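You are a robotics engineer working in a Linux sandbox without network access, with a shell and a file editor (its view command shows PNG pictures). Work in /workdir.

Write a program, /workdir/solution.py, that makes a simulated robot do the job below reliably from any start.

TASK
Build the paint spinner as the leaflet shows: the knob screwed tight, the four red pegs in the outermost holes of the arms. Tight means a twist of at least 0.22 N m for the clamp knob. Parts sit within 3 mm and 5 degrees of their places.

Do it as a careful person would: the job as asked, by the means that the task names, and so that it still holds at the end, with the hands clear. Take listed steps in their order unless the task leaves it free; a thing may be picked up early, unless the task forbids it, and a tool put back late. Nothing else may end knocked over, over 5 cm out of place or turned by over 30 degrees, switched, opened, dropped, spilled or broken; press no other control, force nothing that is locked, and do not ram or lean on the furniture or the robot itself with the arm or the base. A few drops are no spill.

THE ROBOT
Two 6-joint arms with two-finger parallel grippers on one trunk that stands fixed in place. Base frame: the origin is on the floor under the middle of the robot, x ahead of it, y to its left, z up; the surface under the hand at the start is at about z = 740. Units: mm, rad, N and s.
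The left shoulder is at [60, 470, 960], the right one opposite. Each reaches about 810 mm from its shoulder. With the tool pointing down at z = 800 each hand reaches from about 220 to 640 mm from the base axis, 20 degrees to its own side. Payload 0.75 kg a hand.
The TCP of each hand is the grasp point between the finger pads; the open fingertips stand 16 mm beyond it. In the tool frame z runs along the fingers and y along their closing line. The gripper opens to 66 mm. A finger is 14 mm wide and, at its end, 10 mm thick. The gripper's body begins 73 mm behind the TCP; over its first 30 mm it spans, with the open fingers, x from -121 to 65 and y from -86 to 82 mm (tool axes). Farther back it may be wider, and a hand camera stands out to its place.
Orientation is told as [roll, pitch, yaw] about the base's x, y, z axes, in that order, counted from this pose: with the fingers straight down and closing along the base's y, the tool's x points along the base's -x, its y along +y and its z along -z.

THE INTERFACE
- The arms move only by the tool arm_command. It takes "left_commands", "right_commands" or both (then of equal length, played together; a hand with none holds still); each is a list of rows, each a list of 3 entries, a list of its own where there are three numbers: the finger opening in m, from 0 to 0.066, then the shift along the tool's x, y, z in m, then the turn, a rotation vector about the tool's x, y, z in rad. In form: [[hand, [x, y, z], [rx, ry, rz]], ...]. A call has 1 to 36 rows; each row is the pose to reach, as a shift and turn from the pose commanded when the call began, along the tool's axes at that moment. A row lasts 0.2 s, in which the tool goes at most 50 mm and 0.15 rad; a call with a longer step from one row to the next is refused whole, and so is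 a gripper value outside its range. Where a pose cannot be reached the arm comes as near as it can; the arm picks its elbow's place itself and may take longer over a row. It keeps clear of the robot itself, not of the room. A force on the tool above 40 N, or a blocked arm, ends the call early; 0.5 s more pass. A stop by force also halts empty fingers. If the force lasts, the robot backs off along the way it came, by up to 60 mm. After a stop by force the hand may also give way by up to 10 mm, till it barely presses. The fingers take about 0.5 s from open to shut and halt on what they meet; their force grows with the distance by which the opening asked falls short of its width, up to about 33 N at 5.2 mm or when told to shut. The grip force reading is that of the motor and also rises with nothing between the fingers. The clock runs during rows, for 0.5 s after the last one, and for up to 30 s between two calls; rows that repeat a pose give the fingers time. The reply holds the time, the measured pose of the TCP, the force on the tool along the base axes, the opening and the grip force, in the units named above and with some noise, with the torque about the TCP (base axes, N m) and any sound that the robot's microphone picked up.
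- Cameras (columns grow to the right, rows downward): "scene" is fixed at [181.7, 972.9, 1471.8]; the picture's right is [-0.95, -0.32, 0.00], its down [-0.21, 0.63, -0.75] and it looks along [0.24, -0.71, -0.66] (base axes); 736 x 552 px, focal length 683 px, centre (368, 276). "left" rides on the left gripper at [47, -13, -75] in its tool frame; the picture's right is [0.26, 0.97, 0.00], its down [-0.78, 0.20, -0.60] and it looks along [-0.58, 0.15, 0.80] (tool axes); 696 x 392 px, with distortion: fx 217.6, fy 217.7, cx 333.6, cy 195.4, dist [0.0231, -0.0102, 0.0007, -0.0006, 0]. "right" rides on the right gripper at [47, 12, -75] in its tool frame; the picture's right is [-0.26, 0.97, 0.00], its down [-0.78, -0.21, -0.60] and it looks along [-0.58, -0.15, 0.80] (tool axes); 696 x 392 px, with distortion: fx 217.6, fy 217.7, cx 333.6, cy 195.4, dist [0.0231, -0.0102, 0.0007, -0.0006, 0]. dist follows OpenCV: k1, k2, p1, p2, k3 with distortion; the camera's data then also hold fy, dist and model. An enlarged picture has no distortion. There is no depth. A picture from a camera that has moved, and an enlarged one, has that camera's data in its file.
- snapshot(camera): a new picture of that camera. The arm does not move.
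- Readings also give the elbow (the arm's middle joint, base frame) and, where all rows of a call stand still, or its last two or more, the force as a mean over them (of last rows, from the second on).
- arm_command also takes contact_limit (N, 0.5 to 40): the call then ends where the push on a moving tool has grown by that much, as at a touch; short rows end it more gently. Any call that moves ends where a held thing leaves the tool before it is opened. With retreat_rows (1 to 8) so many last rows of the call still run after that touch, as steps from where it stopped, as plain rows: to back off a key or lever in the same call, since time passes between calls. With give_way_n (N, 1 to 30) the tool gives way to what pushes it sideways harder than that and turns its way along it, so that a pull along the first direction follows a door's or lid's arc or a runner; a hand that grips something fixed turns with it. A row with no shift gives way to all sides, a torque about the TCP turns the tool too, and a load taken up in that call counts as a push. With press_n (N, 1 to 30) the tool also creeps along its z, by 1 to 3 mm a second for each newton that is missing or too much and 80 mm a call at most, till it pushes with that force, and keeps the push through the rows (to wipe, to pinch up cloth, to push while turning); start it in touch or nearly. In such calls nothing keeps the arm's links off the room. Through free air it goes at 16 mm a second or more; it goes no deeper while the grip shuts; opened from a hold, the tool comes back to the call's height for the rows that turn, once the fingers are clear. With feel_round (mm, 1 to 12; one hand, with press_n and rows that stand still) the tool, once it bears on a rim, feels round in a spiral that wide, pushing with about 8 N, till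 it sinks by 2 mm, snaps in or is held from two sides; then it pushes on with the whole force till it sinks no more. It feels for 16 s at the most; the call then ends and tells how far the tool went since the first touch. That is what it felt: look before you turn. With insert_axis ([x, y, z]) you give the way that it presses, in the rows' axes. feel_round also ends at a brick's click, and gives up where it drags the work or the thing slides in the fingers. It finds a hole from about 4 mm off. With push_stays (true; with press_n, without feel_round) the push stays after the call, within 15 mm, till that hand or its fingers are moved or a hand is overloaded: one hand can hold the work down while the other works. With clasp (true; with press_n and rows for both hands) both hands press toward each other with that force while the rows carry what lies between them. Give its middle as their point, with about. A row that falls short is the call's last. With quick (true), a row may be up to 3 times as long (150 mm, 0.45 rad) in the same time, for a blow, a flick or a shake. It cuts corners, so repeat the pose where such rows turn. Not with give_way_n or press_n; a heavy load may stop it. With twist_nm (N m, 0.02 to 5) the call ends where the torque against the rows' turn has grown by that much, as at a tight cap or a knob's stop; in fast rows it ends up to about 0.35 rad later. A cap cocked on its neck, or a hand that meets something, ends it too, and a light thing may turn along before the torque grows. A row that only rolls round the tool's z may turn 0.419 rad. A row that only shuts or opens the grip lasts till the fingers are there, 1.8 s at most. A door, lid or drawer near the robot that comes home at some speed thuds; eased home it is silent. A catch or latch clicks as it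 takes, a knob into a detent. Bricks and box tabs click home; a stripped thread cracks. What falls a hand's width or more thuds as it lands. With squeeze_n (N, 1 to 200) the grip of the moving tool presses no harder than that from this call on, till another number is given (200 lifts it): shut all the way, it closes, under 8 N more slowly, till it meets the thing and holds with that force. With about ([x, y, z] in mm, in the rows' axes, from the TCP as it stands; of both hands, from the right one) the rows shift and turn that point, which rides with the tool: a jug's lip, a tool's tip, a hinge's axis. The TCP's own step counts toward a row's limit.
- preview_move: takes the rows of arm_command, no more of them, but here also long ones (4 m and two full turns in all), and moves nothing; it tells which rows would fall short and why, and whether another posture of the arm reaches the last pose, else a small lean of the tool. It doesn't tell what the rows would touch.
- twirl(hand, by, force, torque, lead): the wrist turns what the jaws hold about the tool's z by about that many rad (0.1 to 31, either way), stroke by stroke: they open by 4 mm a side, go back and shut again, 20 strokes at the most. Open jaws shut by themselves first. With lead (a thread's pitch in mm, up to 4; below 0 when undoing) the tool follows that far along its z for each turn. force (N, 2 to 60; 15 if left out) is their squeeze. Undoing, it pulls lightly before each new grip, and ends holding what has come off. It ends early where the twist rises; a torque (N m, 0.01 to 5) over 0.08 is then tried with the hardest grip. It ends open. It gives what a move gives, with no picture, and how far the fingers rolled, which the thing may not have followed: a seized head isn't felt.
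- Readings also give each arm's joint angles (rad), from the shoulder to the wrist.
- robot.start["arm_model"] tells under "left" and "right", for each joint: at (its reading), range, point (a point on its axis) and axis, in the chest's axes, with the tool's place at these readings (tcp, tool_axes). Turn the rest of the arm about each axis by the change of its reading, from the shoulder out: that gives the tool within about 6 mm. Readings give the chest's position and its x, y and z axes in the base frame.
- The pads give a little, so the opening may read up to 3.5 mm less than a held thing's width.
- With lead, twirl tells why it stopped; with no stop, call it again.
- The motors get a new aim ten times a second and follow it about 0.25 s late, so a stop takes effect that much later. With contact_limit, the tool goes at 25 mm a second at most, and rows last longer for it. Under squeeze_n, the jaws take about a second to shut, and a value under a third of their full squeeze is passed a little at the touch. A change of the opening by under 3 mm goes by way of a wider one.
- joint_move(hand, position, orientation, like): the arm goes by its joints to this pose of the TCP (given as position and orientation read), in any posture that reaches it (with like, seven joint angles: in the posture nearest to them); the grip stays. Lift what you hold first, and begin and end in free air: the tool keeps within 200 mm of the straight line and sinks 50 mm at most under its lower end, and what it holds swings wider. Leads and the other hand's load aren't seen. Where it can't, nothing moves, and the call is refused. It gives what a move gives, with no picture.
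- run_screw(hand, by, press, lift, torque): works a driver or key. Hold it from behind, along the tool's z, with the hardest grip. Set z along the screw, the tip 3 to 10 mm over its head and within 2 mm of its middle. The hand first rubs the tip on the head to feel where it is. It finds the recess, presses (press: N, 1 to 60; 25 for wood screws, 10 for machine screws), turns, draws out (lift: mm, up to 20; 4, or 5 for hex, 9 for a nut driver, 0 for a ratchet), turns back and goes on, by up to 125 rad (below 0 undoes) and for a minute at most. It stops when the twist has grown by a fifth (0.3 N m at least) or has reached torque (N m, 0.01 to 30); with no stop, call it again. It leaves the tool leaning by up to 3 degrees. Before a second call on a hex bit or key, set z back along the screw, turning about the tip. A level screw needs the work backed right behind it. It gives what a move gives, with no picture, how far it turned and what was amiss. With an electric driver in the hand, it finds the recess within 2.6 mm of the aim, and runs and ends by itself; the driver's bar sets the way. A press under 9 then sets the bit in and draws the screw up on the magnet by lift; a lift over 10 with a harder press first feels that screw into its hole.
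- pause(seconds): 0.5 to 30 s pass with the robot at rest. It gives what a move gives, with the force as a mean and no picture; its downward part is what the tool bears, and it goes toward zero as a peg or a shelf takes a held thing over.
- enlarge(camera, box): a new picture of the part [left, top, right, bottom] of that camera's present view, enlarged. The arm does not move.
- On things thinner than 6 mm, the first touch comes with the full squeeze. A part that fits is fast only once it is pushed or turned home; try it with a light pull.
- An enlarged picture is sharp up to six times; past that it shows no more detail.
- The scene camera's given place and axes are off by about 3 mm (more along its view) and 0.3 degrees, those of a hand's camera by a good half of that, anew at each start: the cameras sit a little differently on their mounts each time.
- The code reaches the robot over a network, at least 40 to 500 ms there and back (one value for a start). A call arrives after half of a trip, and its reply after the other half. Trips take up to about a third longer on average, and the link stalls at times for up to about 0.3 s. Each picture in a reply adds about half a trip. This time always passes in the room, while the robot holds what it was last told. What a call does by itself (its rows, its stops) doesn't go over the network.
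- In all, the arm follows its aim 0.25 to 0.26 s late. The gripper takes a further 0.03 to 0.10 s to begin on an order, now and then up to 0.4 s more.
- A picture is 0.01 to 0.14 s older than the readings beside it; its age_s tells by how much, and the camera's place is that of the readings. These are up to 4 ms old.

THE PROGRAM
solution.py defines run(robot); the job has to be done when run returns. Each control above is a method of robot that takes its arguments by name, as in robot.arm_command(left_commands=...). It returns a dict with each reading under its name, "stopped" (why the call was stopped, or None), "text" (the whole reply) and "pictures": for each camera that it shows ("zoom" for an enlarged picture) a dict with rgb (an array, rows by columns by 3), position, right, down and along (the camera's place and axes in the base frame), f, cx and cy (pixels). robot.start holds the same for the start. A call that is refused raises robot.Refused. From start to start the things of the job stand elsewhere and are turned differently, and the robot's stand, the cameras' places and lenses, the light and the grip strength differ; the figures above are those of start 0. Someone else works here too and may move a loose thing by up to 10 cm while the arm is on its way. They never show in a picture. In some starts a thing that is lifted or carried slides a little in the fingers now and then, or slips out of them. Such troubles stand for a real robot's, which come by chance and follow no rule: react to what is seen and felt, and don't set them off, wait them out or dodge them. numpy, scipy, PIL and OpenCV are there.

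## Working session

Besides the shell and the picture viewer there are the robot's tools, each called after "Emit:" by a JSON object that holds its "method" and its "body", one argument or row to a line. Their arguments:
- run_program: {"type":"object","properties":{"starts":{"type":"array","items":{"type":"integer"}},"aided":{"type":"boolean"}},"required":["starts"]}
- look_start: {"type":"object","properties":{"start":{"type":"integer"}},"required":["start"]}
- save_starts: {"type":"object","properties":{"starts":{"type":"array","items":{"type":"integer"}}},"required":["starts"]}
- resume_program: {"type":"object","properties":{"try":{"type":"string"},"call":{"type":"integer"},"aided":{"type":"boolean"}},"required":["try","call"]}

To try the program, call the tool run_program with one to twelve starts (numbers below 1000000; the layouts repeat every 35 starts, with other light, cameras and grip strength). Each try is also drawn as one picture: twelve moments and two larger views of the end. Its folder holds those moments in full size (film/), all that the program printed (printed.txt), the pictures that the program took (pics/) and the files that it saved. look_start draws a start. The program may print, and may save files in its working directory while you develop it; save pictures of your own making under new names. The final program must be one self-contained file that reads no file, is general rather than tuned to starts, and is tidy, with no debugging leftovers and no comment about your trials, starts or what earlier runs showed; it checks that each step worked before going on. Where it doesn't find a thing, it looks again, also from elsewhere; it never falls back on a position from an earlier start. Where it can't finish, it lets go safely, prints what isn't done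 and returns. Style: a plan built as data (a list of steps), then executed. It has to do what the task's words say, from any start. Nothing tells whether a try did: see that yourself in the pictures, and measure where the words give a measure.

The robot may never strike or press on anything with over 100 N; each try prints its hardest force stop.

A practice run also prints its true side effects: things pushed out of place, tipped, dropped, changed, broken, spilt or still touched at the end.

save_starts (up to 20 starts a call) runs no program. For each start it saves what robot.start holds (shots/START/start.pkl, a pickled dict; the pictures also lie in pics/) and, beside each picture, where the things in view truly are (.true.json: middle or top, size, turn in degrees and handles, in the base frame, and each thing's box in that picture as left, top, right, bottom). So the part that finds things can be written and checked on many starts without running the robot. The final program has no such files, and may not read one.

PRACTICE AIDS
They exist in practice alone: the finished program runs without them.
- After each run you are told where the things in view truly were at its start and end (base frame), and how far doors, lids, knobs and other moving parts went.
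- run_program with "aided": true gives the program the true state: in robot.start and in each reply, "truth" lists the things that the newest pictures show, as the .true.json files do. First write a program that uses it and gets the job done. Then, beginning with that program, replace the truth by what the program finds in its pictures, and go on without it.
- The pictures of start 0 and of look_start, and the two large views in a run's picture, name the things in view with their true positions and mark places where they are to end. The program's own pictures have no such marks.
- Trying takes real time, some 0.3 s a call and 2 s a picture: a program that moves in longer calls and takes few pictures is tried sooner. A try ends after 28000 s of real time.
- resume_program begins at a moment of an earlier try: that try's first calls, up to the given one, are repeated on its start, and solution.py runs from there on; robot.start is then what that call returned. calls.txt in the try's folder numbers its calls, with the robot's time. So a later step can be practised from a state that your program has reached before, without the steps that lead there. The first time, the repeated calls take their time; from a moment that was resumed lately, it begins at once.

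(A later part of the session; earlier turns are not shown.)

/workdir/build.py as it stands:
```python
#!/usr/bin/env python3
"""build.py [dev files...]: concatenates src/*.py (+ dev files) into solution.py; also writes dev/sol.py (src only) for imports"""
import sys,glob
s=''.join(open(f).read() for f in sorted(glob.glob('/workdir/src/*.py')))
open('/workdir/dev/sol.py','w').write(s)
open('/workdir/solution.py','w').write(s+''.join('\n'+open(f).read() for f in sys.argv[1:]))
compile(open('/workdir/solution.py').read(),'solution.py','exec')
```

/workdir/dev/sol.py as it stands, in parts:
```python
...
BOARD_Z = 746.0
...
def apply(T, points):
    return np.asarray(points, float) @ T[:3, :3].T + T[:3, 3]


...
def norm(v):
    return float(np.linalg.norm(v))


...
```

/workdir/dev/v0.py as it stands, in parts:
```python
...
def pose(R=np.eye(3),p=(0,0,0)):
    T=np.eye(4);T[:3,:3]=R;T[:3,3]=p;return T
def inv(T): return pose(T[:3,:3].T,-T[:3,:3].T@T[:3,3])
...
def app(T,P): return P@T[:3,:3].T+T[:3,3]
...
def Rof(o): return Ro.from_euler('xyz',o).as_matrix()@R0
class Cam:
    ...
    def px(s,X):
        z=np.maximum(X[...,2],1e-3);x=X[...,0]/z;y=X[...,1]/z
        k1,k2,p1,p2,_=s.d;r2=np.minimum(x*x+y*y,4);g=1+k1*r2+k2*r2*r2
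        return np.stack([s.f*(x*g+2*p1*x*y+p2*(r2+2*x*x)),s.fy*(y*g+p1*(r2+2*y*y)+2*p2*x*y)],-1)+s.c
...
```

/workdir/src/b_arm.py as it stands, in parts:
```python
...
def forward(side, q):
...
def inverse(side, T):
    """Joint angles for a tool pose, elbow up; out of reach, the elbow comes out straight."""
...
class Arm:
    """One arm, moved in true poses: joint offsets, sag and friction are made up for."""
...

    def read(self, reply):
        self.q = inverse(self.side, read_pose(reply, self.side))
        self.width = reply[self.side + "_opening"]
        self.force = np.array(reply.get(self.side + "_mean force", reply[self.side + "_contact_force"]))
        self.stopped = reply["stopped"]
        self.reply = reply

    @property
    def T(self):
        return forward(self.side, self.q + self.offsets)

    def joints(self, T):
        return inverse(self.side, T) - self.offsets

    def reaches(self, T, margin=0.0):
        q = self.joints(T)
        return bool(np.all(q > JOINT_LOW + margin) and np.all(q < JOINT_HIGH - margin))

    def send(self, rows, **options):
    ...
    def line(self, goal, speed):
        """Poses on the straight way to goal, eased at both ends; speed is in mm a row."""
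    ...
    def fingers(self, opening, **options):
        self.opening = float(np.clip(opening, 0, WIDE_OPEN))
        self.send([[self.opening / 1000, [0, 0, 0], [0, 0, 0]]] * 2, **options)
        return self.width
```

View /workdir/start0/pics/000_scene.png

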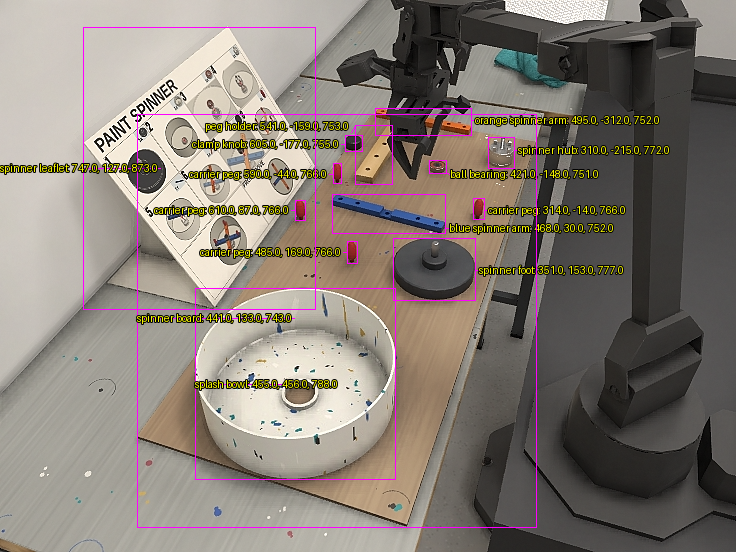

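```bash
cd /workdir && cat > tmp/m.py <<'E'
import sys,pickle,cv2,numpy as np
L=pickle.load(open(sys.argv[1],'rb'))
ims=[l[2]['pictures'][l[1]['camera']]['rgb'][...,::-1] for l in L if l[0]=='snapshot' and l[1]['camera']!='scene']
ims=[L[0][2]['pictures']['left']['rgb'][...,::-1]]+ims
while len(ims)%3: ims.append(ims[0]*0)
cv2.imwrite('tmp/a.png',np.vstack([np.hstack(ims[i:i+3]) for i in range(0,len(ims),3)]))
E
python3 tmp/m.py runs/010_start17/log.pkl; python3 -c "
import pickle
L=pickle.load(open('runs/010_start17/log.pkl','rb'))
print(L[0][2].keys()); p=L[0][2]['pictures']['left']; print({k:v for k,v in p.items() if k!='rgb'}); print(L[0][2]['arm_model']['left'])"
```

```text
dict_keys(['stopped', 'text', 'time_s', 'left_position', 'left_orientation', 'left_contact_force', 'left_moment', 'left_opening', 'left_grasp_force', 'left_joint angles', 'left_elbow', 'right_position', 'right_orientation', 'right_contact_force', 'right_moment', 'right_opening', 'right_grasp_force', 'right_joint angles', 'right_elbow', 'chest position', 'chest axes', 'pictures', 'arm_model'])
{'position': array([ 398. ,  322.6, 1114.1]), 'right': array([-0.2555,  0.9668,  0.0081]), 'down': array([0.7814, 0.2015, 0.5905]), 'along': array([ 0.5693,  0.1572, -0.8069]), 'f': 217.6, 'cx': 333.6, 'cy': 195.4, 'fy': 217.7, 'dist': array([ 0.0231, -0.0102,  0.0007, -0.0006,  0.    ]), 'model': 'radial', 'age_s': 0.027}
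{'at': [0.33947, 0.17052, 0.0, 1.42471, -0.00175, 1.55788, 0.3379], 'range': [[-3.05433, 3.05433], [-1.81514, 1.22173], [0.0, 0.0], [0.03491, 3.10669], [-3.05433, 3.05433], [-1.8326, 2.19911], [-3.05433, 3.05433]], 'point': [[60.0, 470.0, -48.0], [60.0, 470.0, 0.0], [60.0, 470.0, 0.0], [163.3, 433.5, 285.5], [351.9, 366.9, 280.7], [446.1, 333.7, 278.2], [445.1, 334.2, 173.5]], 'axis': [[0.0, 0.0, -1.0], [0.333, 0.9429, 0.0], [0.0, 0.0, 0.0], [0.333, 0.9429, 0.0], [-0.9427, 0.3329, 0.0244], [0.333, 0.9429, 0.0018], [0.0103, -0.0055, 0.9999]], 'slides': [False, False, False, False, False, False, False], 'tcp': [444.2, 334.7, 78.5], 'tool_axes': [[-1.0, 0.0008, 0.0095], [0.0009, 1.0, 0.0055], [-0.0095, 0.0055, -0.9999]]}
```

View /workdir/tmp/a.png

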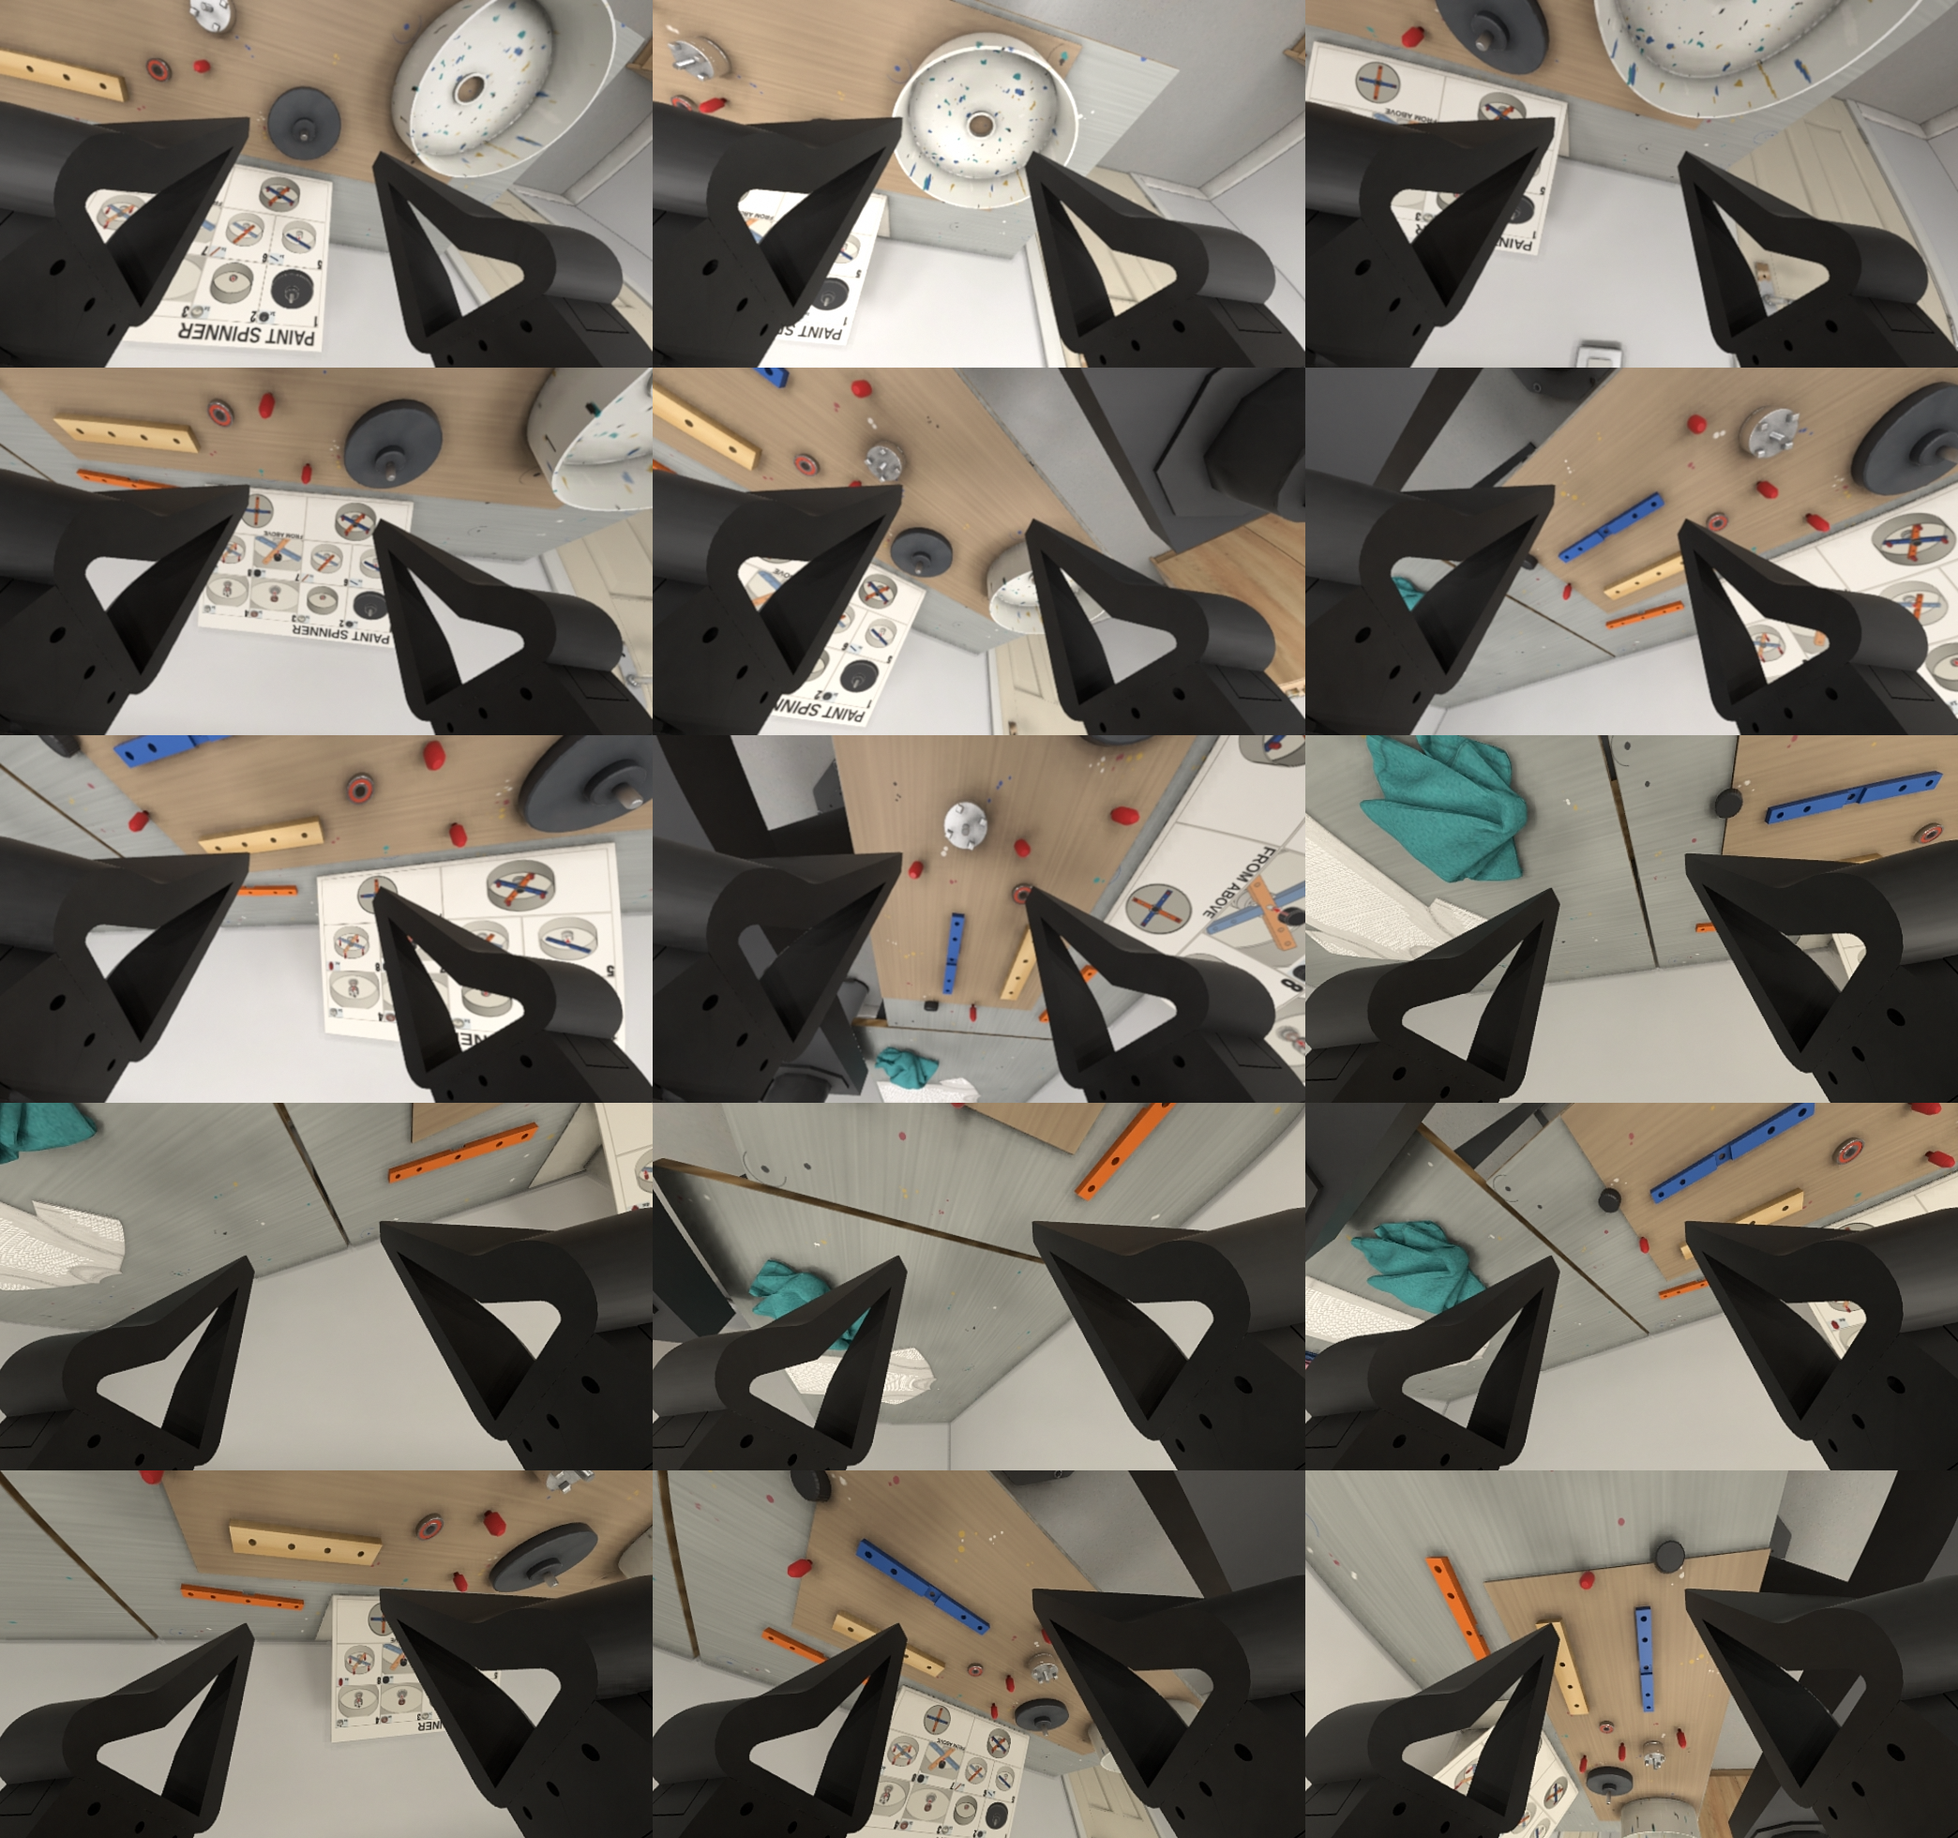

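```bash
cd /workdir && cat > tmp/fing.py <<'E'
import pickle,cv2,numpy as np
L=pickle.load(open('runs/005_start0/log.pkl','rb'))
S=[l for l in L if l[3]!='cal']
print([(l[0],l[3],l[2]['rgb'].shape,l[1][l[0]+'_opening']) for l in S])
ims=[]
for l in S:
    if l[2]['rgb'].shape[:2]==(392,696) and l[0]=='left' and 'dist' in l[2]:
        im=(255*(l[2]['rgb'][...,::-1]/255.)**.5).astype(np.uint8)
        ims.append(im)
print(len(ims))
o=[]
for im in (ims[0],ims[2],ims[-1]):
    im=cv2.resize(im,None,fx=2,fy=2,interpolation=cv2.INTER_CUBIC)
    for x in range(0,696,50): cv2.line(im,(2*x,0),(2*x,8),(0,255,255));cv2.putText(im,str(x),(2*x,20),0,.4,(0,255,255))
    o.append(im[:784])
cv2.imwrite('tmp/a.png',np.vstack([i[180:] for i in o]))
E
python3 tmp/fing.py
```

```text
Traceback (most recent call last):
  File "/workdir/tmp/fing.py", line 4, in <module>
    print([(l[0],l[3],l[2]['rgb'].shape,l[1][l[0]+'_opening']) for l in S])
                      ~~~~^^^^^^^
TypeError: 'NoneType' object is not subscriptable
```

View /workdir/tmp/a.png

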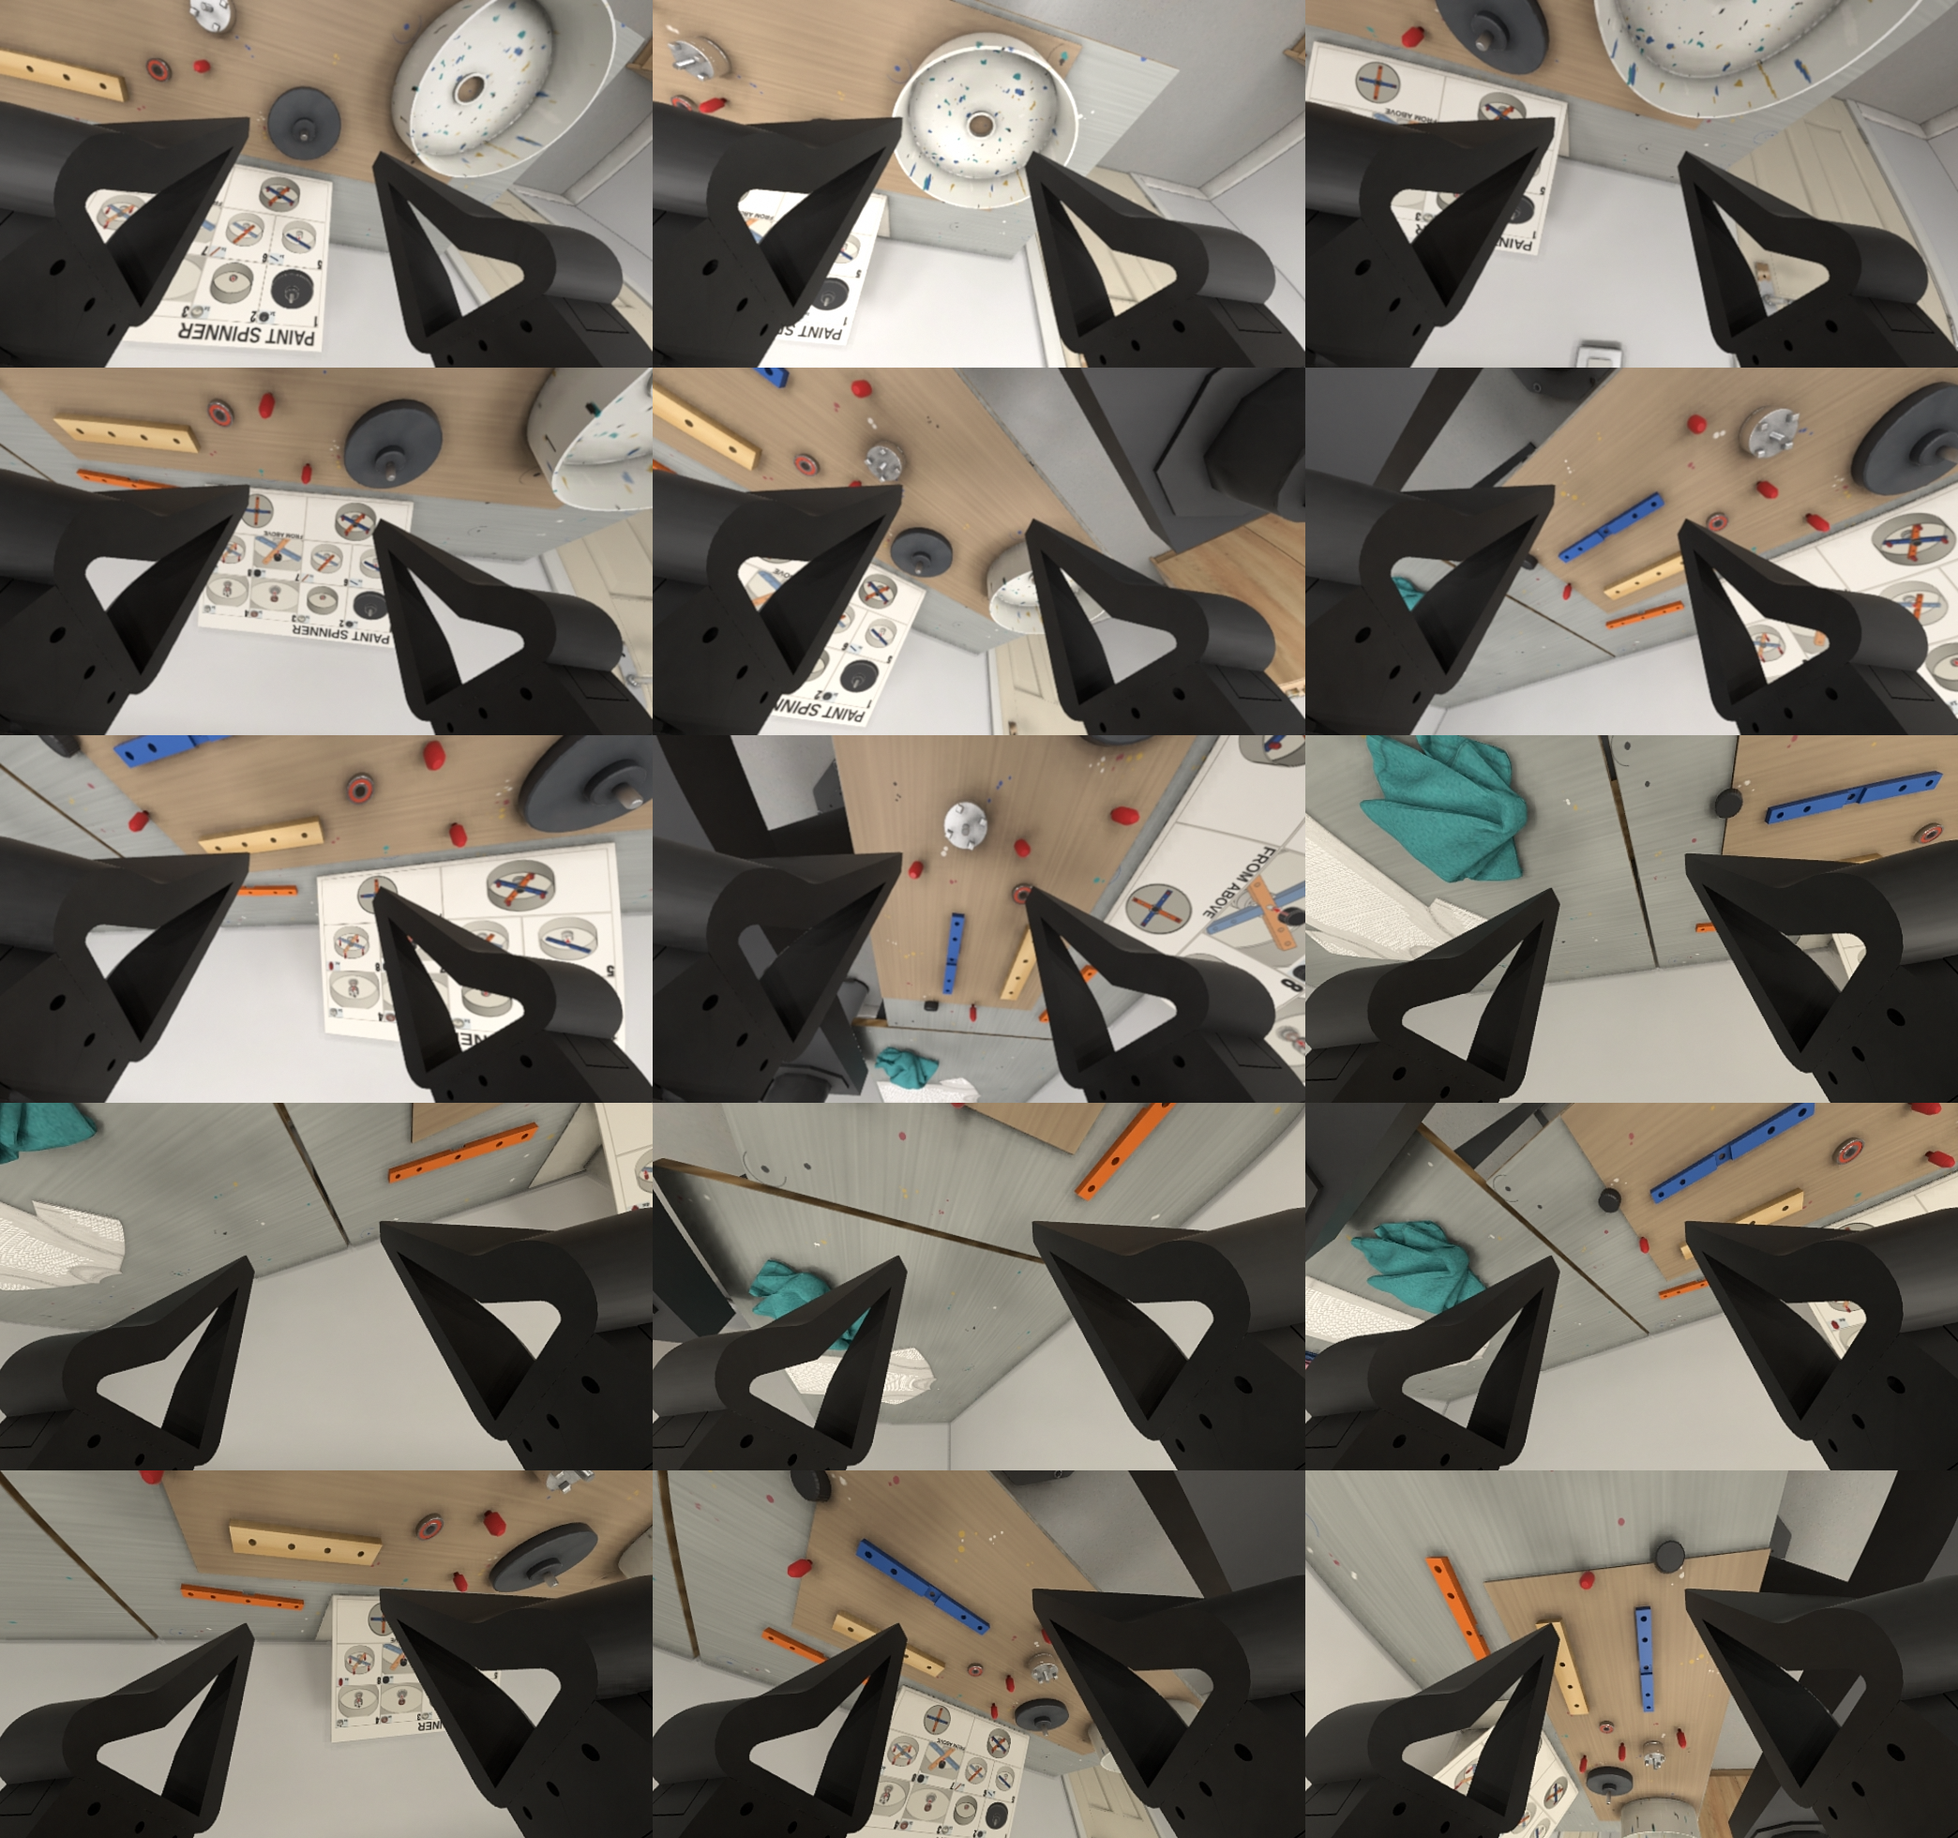

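```bash
cd /workdir && cat > tmp/fing.py <<'E'
import pickle,cv2,numpy as np
L=pickle.load(open('runs/005_start0/log.pkl','rb'))
S=[l for l in L if l[3]!='cal' and l[2] is not None]
print([(l[0],l[3],l[2]['rgb'].shape,l[1][l[0]+'_opening']) for l in S])
ims=[]
for l in S:
    if l[2]['rgb'].shape[:2]==(392,696) and l[0]=='left' and 'dist' in l[2]:
        im=(255*(l[2]['rgb'][...,::-1]/255.)**.5).astype(np.uint8)
        ims.append(im)
print(len(ims))
o=[]
for im in (ims[0],ims[-1]):
    im=cv2.resize(im,None,fx=2,fy=2,interpolation=cv2.INTER_CUBIC)
    o.append(im[:784])
cv2.imwrite('tmp/a.png',np.vstack([i[184:] for i in o]))
E
python3 tmp/fing.py
```

```text
[('left', 'fing', (392, 696, 3), 66.0), ('left', 'fing', (392, 696, 3), 48.1), ('left', 'fing', (392, 696, 3), 31.9), ('left', 'fing', (392, 696, 3), 15.9), ('left', 'fing', (392, 696, 3), 0.3), ('left', 'zoom', (390, 696, 3), 0.3), ('right', 'fing', (392, 696, 3), 66.0), ('right', 'fing', (392, 696, 3), 48.2), ('right', 'fing', (392, 696, 3), 31.9), ('right', 'fing', (392, 696, 3), 16.0), ('right', 'fing', (392, 696, 3), 0.2), ('right', 'zoom', (390, 696, 3), 0.2)]
5
```

View /workdir/tmp/a.png

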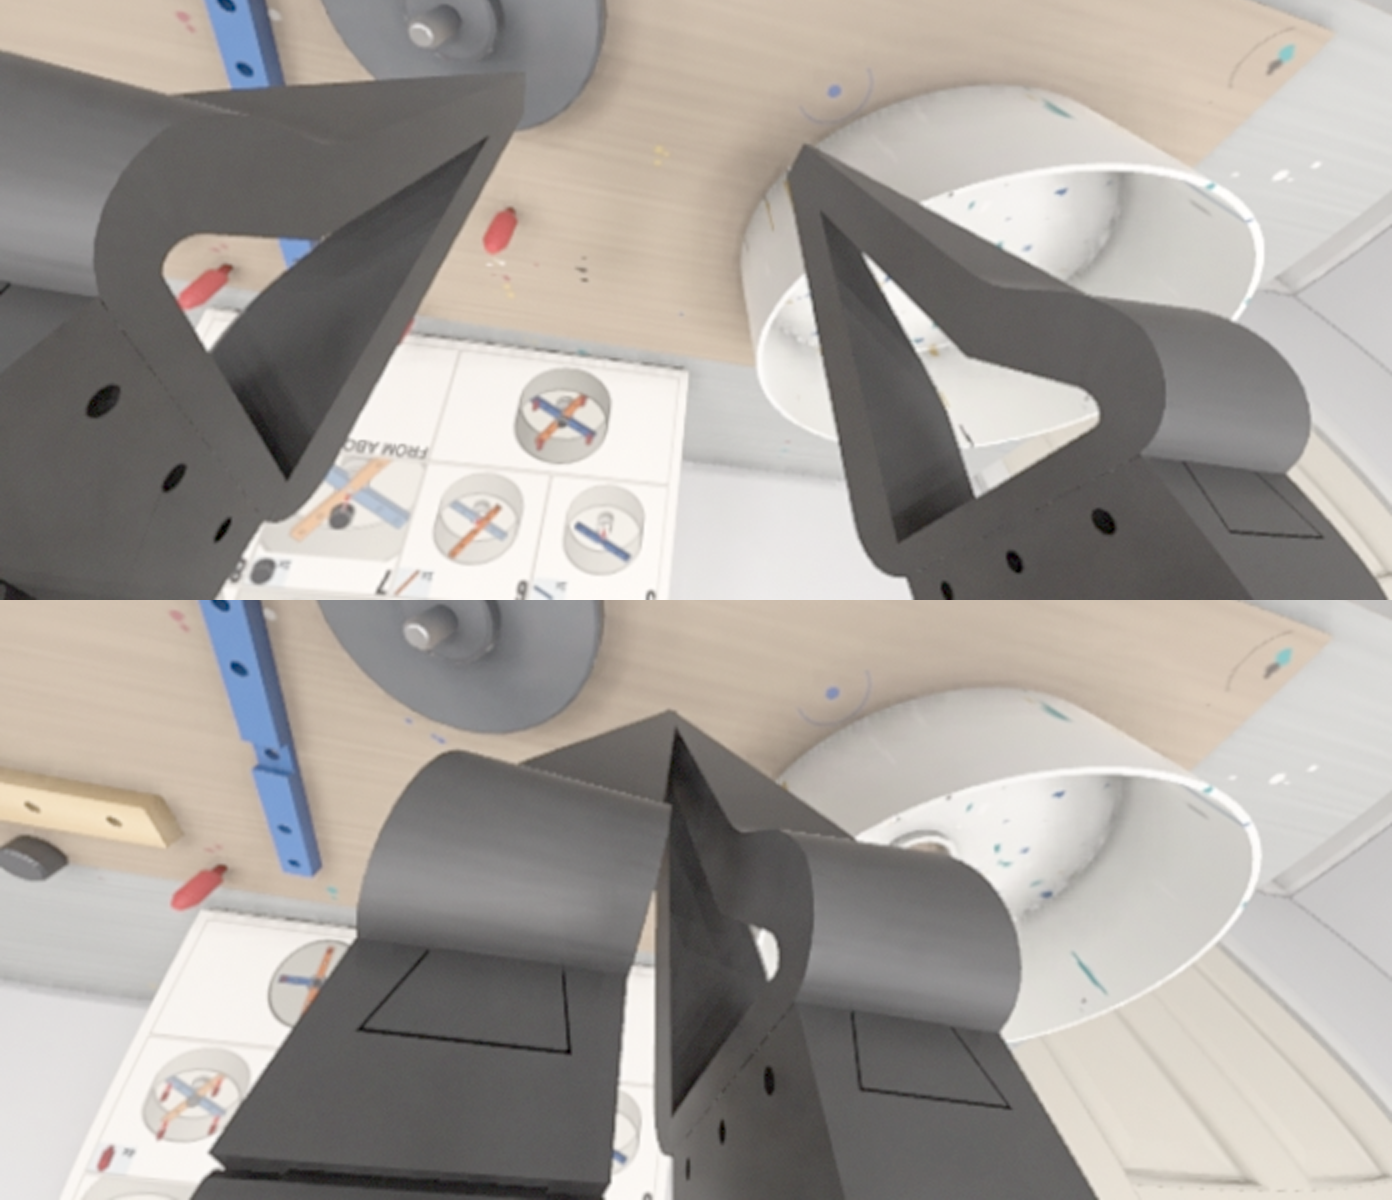

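```bash
cd /workdir && cat > tmp/fing2.py <<'E'
import sys;sys.path.insert(0,'dev')
from v0 import *
L=pickle.load(open('runs/005_start0/log.pkl','rb'))
l=[l for l in L if l[3]=='fing' and l[0]=='left'][0]
cam=Cam(l[2]);Tt=pose(Rof(l[1]['left_orientation']),l[1]['left_position']);M=inv(Tt)@cam.T;print(M)
def obs(x,y):
    op=66 if y<600 else 0.3
    return op,np.array([x/2-.25,((y%600)+184)/2-.25])
P={'tip near':[(-1,524,73),(1,805,146),(1,669,711)],'tip far':[(-1,524,108),(1,789,176)],
'in base':[(-1,100,298),(1,1143,455),(-1,627,968),(1,800,1003)],'out base':[(1,1287,473),(-1,357,938),(1,1000,1033)],
'far base':[(-1,275,520),(1,905,577)],'knee':[(-1,350,143),(1,995,287),(1,740,830)],'bump in':[(-1,215,112),(1,1095,297),(-1,670,805),(1,775,830)],
'bump out':[(1,1200,309),(-1,462,750),(1,915,845)],'crown in':[(-1,95,250),(1,1165,395),(1,813,915)],'crown out':[(1,1310,415),(1,1021,965),(-1,362,890)],'hole':[(-1,103,401),(1,1103,521),(1,769,1080)],'win far':[(-1,288,480),(1,897,542),(1,673,1115)],'win tip':[(-1,489,136),(1,821,211),(1,677,728)],
'back in':[(-1,610,1182)],'far corner':[(-1,315,490),(1,865,555)]}
for k,v in P.items():
    if len(v)<2: continue
    def f(p): return np.concatenate([cam.px(app(inv(M),np.array([p[0],s*(p[1]+obs(x,y)[0]/2),p[2]])))-obs(x,y)[1] for s,x,y in v])
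    r=least_squares(f,[0,0,-20.]);print(k,r.x,r.fun)
E
python3 tmp/fing2.py
```

```text
[[  0.26  -0.78  -0.58  46.95]
 [  0.97   0.21   0.15 -11.95]
 [ -0.    -0.6    0.8  -75.35]
 [  0.     0.     0.     1.  ]]
tip near [ 7.81 -0.7  15.57] [ 1.15  1.06  0.64 -0.67  1.11  0.14]
tip far [-1.58 -0.15 17.68] [-0.3   1.25  0.32 -1.38]
in base [ 18.08   7.14 -56.78] [ 2.5   0.07  0.69 -1.05  0.35  3.08  4.56 -0.68]
out base [ 17.79  25.48 -56.77] [-1.81 -0.02  1.04 -0.01  2.8   0.53]
far base [-17.98   5.73 -57.05] [-0.06  0.69  0.08 -0.86]
knee [ 19.58   3.18 -38.31] [-1.86  1.77 -0.19 -2.2  -1.29 -0.81]
bump in [ 25.69   5.76 -45.56] [ 9.66  1.33  3.96  1.14  0.7   1.1  12.14  2.21]
bump out [ 24.17  23.53 -41.28] [-6.62 -1.38  5.27  0.28 12.2   3.56]
crown in [ 23.03   6.19 -55.19] [  7.99 -12.76   2.46   5.48   3.99  14.97]
crown out [ 22.05  25.59 -54.45] [ -3.19   6.58   2.     8.37   2.98 -10.54]
hole [ 11.48   6.71 -59.98] [ 4.35  1.51  2.49 -0.02  4.92  0.68]
win far [-17.49   6.29 -53.27] [ 1.99  0.39  0.92 -0.7   1.8   1.23]
win tip [ 5.23  0.15 -1.5 ] [ 3.77 -7.88  2.4  -7.53 -2.15 16.42]
far corner [-25.58   6.23 -51.92] [-0.27  2.96  0.36 -3.58]
```

```bash
cd /workdir
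cat > src/c_view.py <<'E'


# ---------------------------------------------------------------- pictures

# Cross-sections of a finger: z, half width, inner and outer face (from the pad outward).
FINGER = np.array([(17.0, 7.8, -0.3, 6.0), (-38, 20.3, 2.3, 21), (-42, 25.5, 3.5, 25), (-48, 27, 4.5, 25.8),
                   (-54, 25.5, 5.3, 26), (-58, 19, 5.5, 26), (-73, 19, 6, 28)])


def camera_pose(picture):
    u, _, v = np.linalg.svd(np.array([picture["right"], picture["down"], picture["along"]]).T)
    return pose(u @ v, picture["position"])


def sample(image, pixels):
    return cv2.remap(image, pixels.astype(np.float32), None, cv2.INTER_LINEAR, borderMode=cv2.BORDER_REPLICATE)


class View:
    """A picture from a hand's camera, placed by that arm's calibration."""

    def __init__(self, picture, arm):
        self.arm = arm
        self.rgb = picture["rgb"]
        self.size = np.array(self.rgb.shape[1::-1])
        self.focal = np.array([picture["f"], picture.get("fy", picture["f"])])
        self.centre = np.array([picture["cx"], picture["cy"]])
        self.dist = np.array(picture.get("dist", np.zeros(5)), float)
        self.q = inverse(arm.side, camera_pose(picture) @ inv(arm.given_mount))
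        self.width = arm.width
        self.place()

    def place(self):
        self.tool = self.arm.pose_at(self.q)
        self.T = self.tool @ self.arm.mount
        self.eye = self.T[:3, 3]
        self.fingers = np.zeros(self.rgb.shape[:2], np.uint8)
        for sign, k in itertools.product((-1, 1), range(len(FINGER) - 1)):
            corners = [(s * half, sign * (self.width / 2 + y), z)
                       for z, half, *faces in FINGER[k:k + 2] for s in (-1, 1) for y in faces]
            outline = cv2.convexHull(self.project(apply(self.tool, corners)).round().astype(np.int32))
            cv2.fillConvexPoly(self.fingers, outline, 1)

    def to_pixels(self, local):
        xy = local[..., :2] / np.maximum(local[..., 2:], 1e-2)
        if self.dist.any():
            k1, k2, p1, p2 = self.dist[:4]
            x, y = np.clip(xy[..., 0], -2, 2), np.clip(xy[..., 1], -2, 2)
            r2 = np.minimum(x * x + y * y, 4)
            xy = xy * (1 + k1 * r2 + k2 * r2 * r2)[..., None] + np.stack(
                [2 * p1 * x * y + p2 * (r2 + 2 * x * x), p1 * (r2 + 2 * y * y) + 2 * p2 * x * y], -1)
        return np.clip(xy * self.focal + self.centre, -3e4, 3e4)

    def project(self, points):
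        return self.to_pixels((points - self.eye) @ self.T[:3, :3])

    def clear(self, margin):
        """The pixels that lie at least margin from the fingers and inside the picture."""
        free = np.pad(1 - self.fingers[2:-2, 2:-2], 2)
        return cv2.distanceTransform(free, cv2.DIST_L2, 3) > margin

    def shows(self, points, margin=2.0):
        at = np.clip(self.project(points).round().astype(int), 0, self.size - 1)
        return self.clear(margin)[at[..., 1], at[..., 0]] & ((points - self.eye) @ self.T[:3, 2] > 15)
E
python3 - <<'E'
import re
s=open('/workdir/src/b_arm.py').read()
s=s.replace("""    @property
    def T(self):
        return forward(self.side, self.q + self.offsets)
""","""    def pose_at(self, q):
        return forward(self.side, q + self.offsets)

    @property
    def T(self):
        return self.pose_at(self.q)
""")
open('/workdir/src/b_arm.py','w').write(s)
E
cat > src/d_calibration.py <<'E'


# ---------------------------------------------------------------- calibration

# Planes on which pictures are flattened for matching: corner, two axes and size.
PLANES = [(np.array([150.0, -850, BOARD_Z]), np.array([1.0, 0, 0]), np.array([0, 1.0, 0]), (620, 1700)),
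          (np.array([610.0, -260, 690]), np.array([0.59, 0, 0.81]), np.array([0, 1.0, 0]), (430, 860))]


def features(view, plane):
    """Rays (camera axes), places on the plane and descriptors of the features in a view."""
    corner, a, b, size = plane
    grid = corner + np.arange(size[0])[None, :, None] * a + np.arange(size[1])[:, None, None] * b
    sight = grid - view.eye
    distance = np.linalg.norm(sight, axis=2)
    usable = view.shows(grid, 7) & (distance < 620) & (abs(sight @ np.cross(a, b)) > 0.35 * distance)
    x, y, w, h = cv2.boundingRect(usable.astype(np.uint8))
    if min(w, h) < 40:
        return None
    window = np.s_[y:y + h, x:x + w]
    grey = cv2.cvtColor(view.rgb, cv2.COLOR_RGB2GRAY)
    flat = cv2.remap(grey, view.project(grid[window]).astype(np.float32), None, cv2.INTER_CUBIC)
    sift = cv2.SIFT_create(contrastThreshold=0.012, edgeThreshold=7, enable_precise_upscale=True)
    found = {k.pt: k for k in sift.detect(flat, usable[window].astype(np.uint8)) if 3 < k.size < 22}
    keys = sorted(found.values(), key=lambda k: -k.response)[:900]
    if len(keys) < 8:
        return None
    for key in keys:
        key.angle = 0
    keys, descriptors = sift.compute(flat, keys)
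    places = np.array([corner + (k.pt[0] + x) * a + (k.pt[1] + y) * b for k in keys])
    rays = (places - view.eye) @ view.T[:3, :3]
    descriptors = np.sqrt(descriptors / descriptors.sum(1, keepdims=True))
    return rays / np.linalg.norm(rays, axis=1, keepdims=True), places, descriptors


def ray_gap(eye_a, ray_a, eye_b, ray_b):
    """By what angle two rays miss each other, and where they come nearest."""
    base = eye_b - eye_a
    normal_a, normal_b = np.cross(base, ray_a), np.cross(base, ray_b)
    gap = (normal_a * ray_b).sum(-1) / np.sqrt((normal_a ** 2 + normal_b ** 2).sum(-1) + 1e-9)
    cos = (ray_a * ray_b).sum(-1)
    reach = ((base * ray_a).sum(-1) - cos * (base * ray_b).sum(-1)) / (1 - cos ** 2 + 1e-9)
    return gap, eye_a + reach[..., None] * ray_a


def matches(views, tolerance):
    """Pairs of rays to the same feature: two view numbers and two rays a row."""
    rows = []
    for plane in PLANES:
        found = [(k, f) for k, f in enumerate(features(view, plane) for view in views) if f]
        for (i, (rays_i, at_i, desc_i)), (j, (rays_j, at_j, desc_j)) in itertools.combinations(found, 2):
            unlike = np.sqrt(np.maximum(2 - 2 * desc_i @ desc_j.T, 0))
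            unlike[np.linalg.norm(at_i[:, None] - at_j, axis=2) > 150] = 0.75
            best = unlike.argmin(1)
            first, second = np.partition(unlike, 1, axis=1)[:, :2].T
            good = (first < 0.8 * second) & (first < 0.5) & (unlike.argmin(0)[best] == np.arange(len(best)))
            a, b = rays_i[good], rays_j[best[good]]
            gap, _ = ray_gap(views[i].eye, a @ views[i].T[:3, :3].T, views[j].eye, b @ views[j].T[:3, :3].T)
            good = abs(gap) < tolerance
            if good.sum() >= 4:
                rows.append(np.c_[np.tile([i, j], (good.sum(), 1)), a[good], b[good]])
    return np.vstack(rows) if rows else np.zeros((0, 8))
E
./build.py && cat > dev/tcal.py <<'E'
import sys;sys.path.insert(0,'dev')
from sol import *
import pickle,time
np.set_printoptions(precision=2,suppress=True,linewidth=200)
class R:pass
def load(path):
    L=pickle.load(open(path,'rb'));r=R();r.start=L[0][2];A={h:Arm(r,h) for h in('left','right')};V=[View(r.start['pictures'][h],A[h]) for h in A];Z=[]
    for n,kw,rep in L[1:]:
        if n=='arm_command':
            for a in A.values(): a.read(rep)
        if n=='snapshot' and kw['camera']!='scene': V.append(View(rep['pictures'][kw['camera']],A[kw['camera']]))
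        if n=='enlarge' and kw['camera']!='scene': Z.append(View(rep['pictures']['zoom'],A[kw['camera']]))
    return A,V,Z
OFF={0:[[-.08,-.09,.21,0,-.87,2.28],[-1.27,-.68,.76,4.26,-1.12,-1.91]],4:[[2.07,-.19,-.17,-5.88,.89,-.38],[.15,.58,-.23,-.43,-.89,3.9]],6:[[-.42,-.04,-.31,1.12,.73,-.46],[-.26,-.05,-.08,.23,.45,2.37]]}
if __name__=='__main__':
  for s in (0,4,6):
    A,V,Z=load(f'runs/010_start{s}/log.pkl');t=time.time();M=matches(V,.15);print(len(M),time.time()-t)
    for a,o in zip(A.values(),OFF[s]): a.offsets=np.radians(o)
    for v in V:v.place()
    T=np.array([v.T for v in V]);i,j=M[:,0].astype(int),M[:,1].astype(int)
    g,P=ray_gap(T[i,:3,3],np.einsum('nab,nb->na',T[i,:3,:3],M[:,2:5]),T[j,:3,3],np.einsum('nab,nb->na',T[j,:3,:3],M[:,5:8]))
    ok=abs(g)<.01;print(ok.mean(),np.median(abs(g)));C=np.zeros((len(V),len(V)),int);np.add.at(C,(i[ok],j[ok]),1)
    print((C+C.T).sum(0),np.histogram(P[ok,2],[0,700,730,737,743,749,755,765,800,1100,3000])[0])
    if s==0:
        im=[]
        for v in V[2:4]+V[9:11]:
            x=v.rgb[...,::-1].copy();c,_=cv2.findContours(v.fingers,cv2.RETR_LIST,cv2.CHAIN_APPROX_NONE);cv2.drawContours(x,c,-1,(0,255,0));im.append(x)
        cv2.imwrite('tmp/a.png',np.vstack([np.hstack(im[:2]),np.hstack(im[2:])]))
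E
python3 dev/tcal.py
```

```text
2835 14.452858448028564
0.8871252204585538 0.0024705506612991007
[625 202  77 265 702 180 351 633 325 125 155  60 191 523 467 149] [ 27  30  63 168 441 184 233 509 860   0]
2026 13.830644607543945
0.8366238894373149 0.0019528446880685679
[499 172  92 240 429 132 261 404 233  73  75  41 178 247 261  53] [ 13  21  66 162 196 179 151 345 561   0]
3083 16.706934452056885
0.8734998378203049 0.001826614663056387
[718 378 115 164 728 233 339 534 303 151 137  86 269 557 499 175] [ 27  23  37 148 445 266 348 475 921   0]
```

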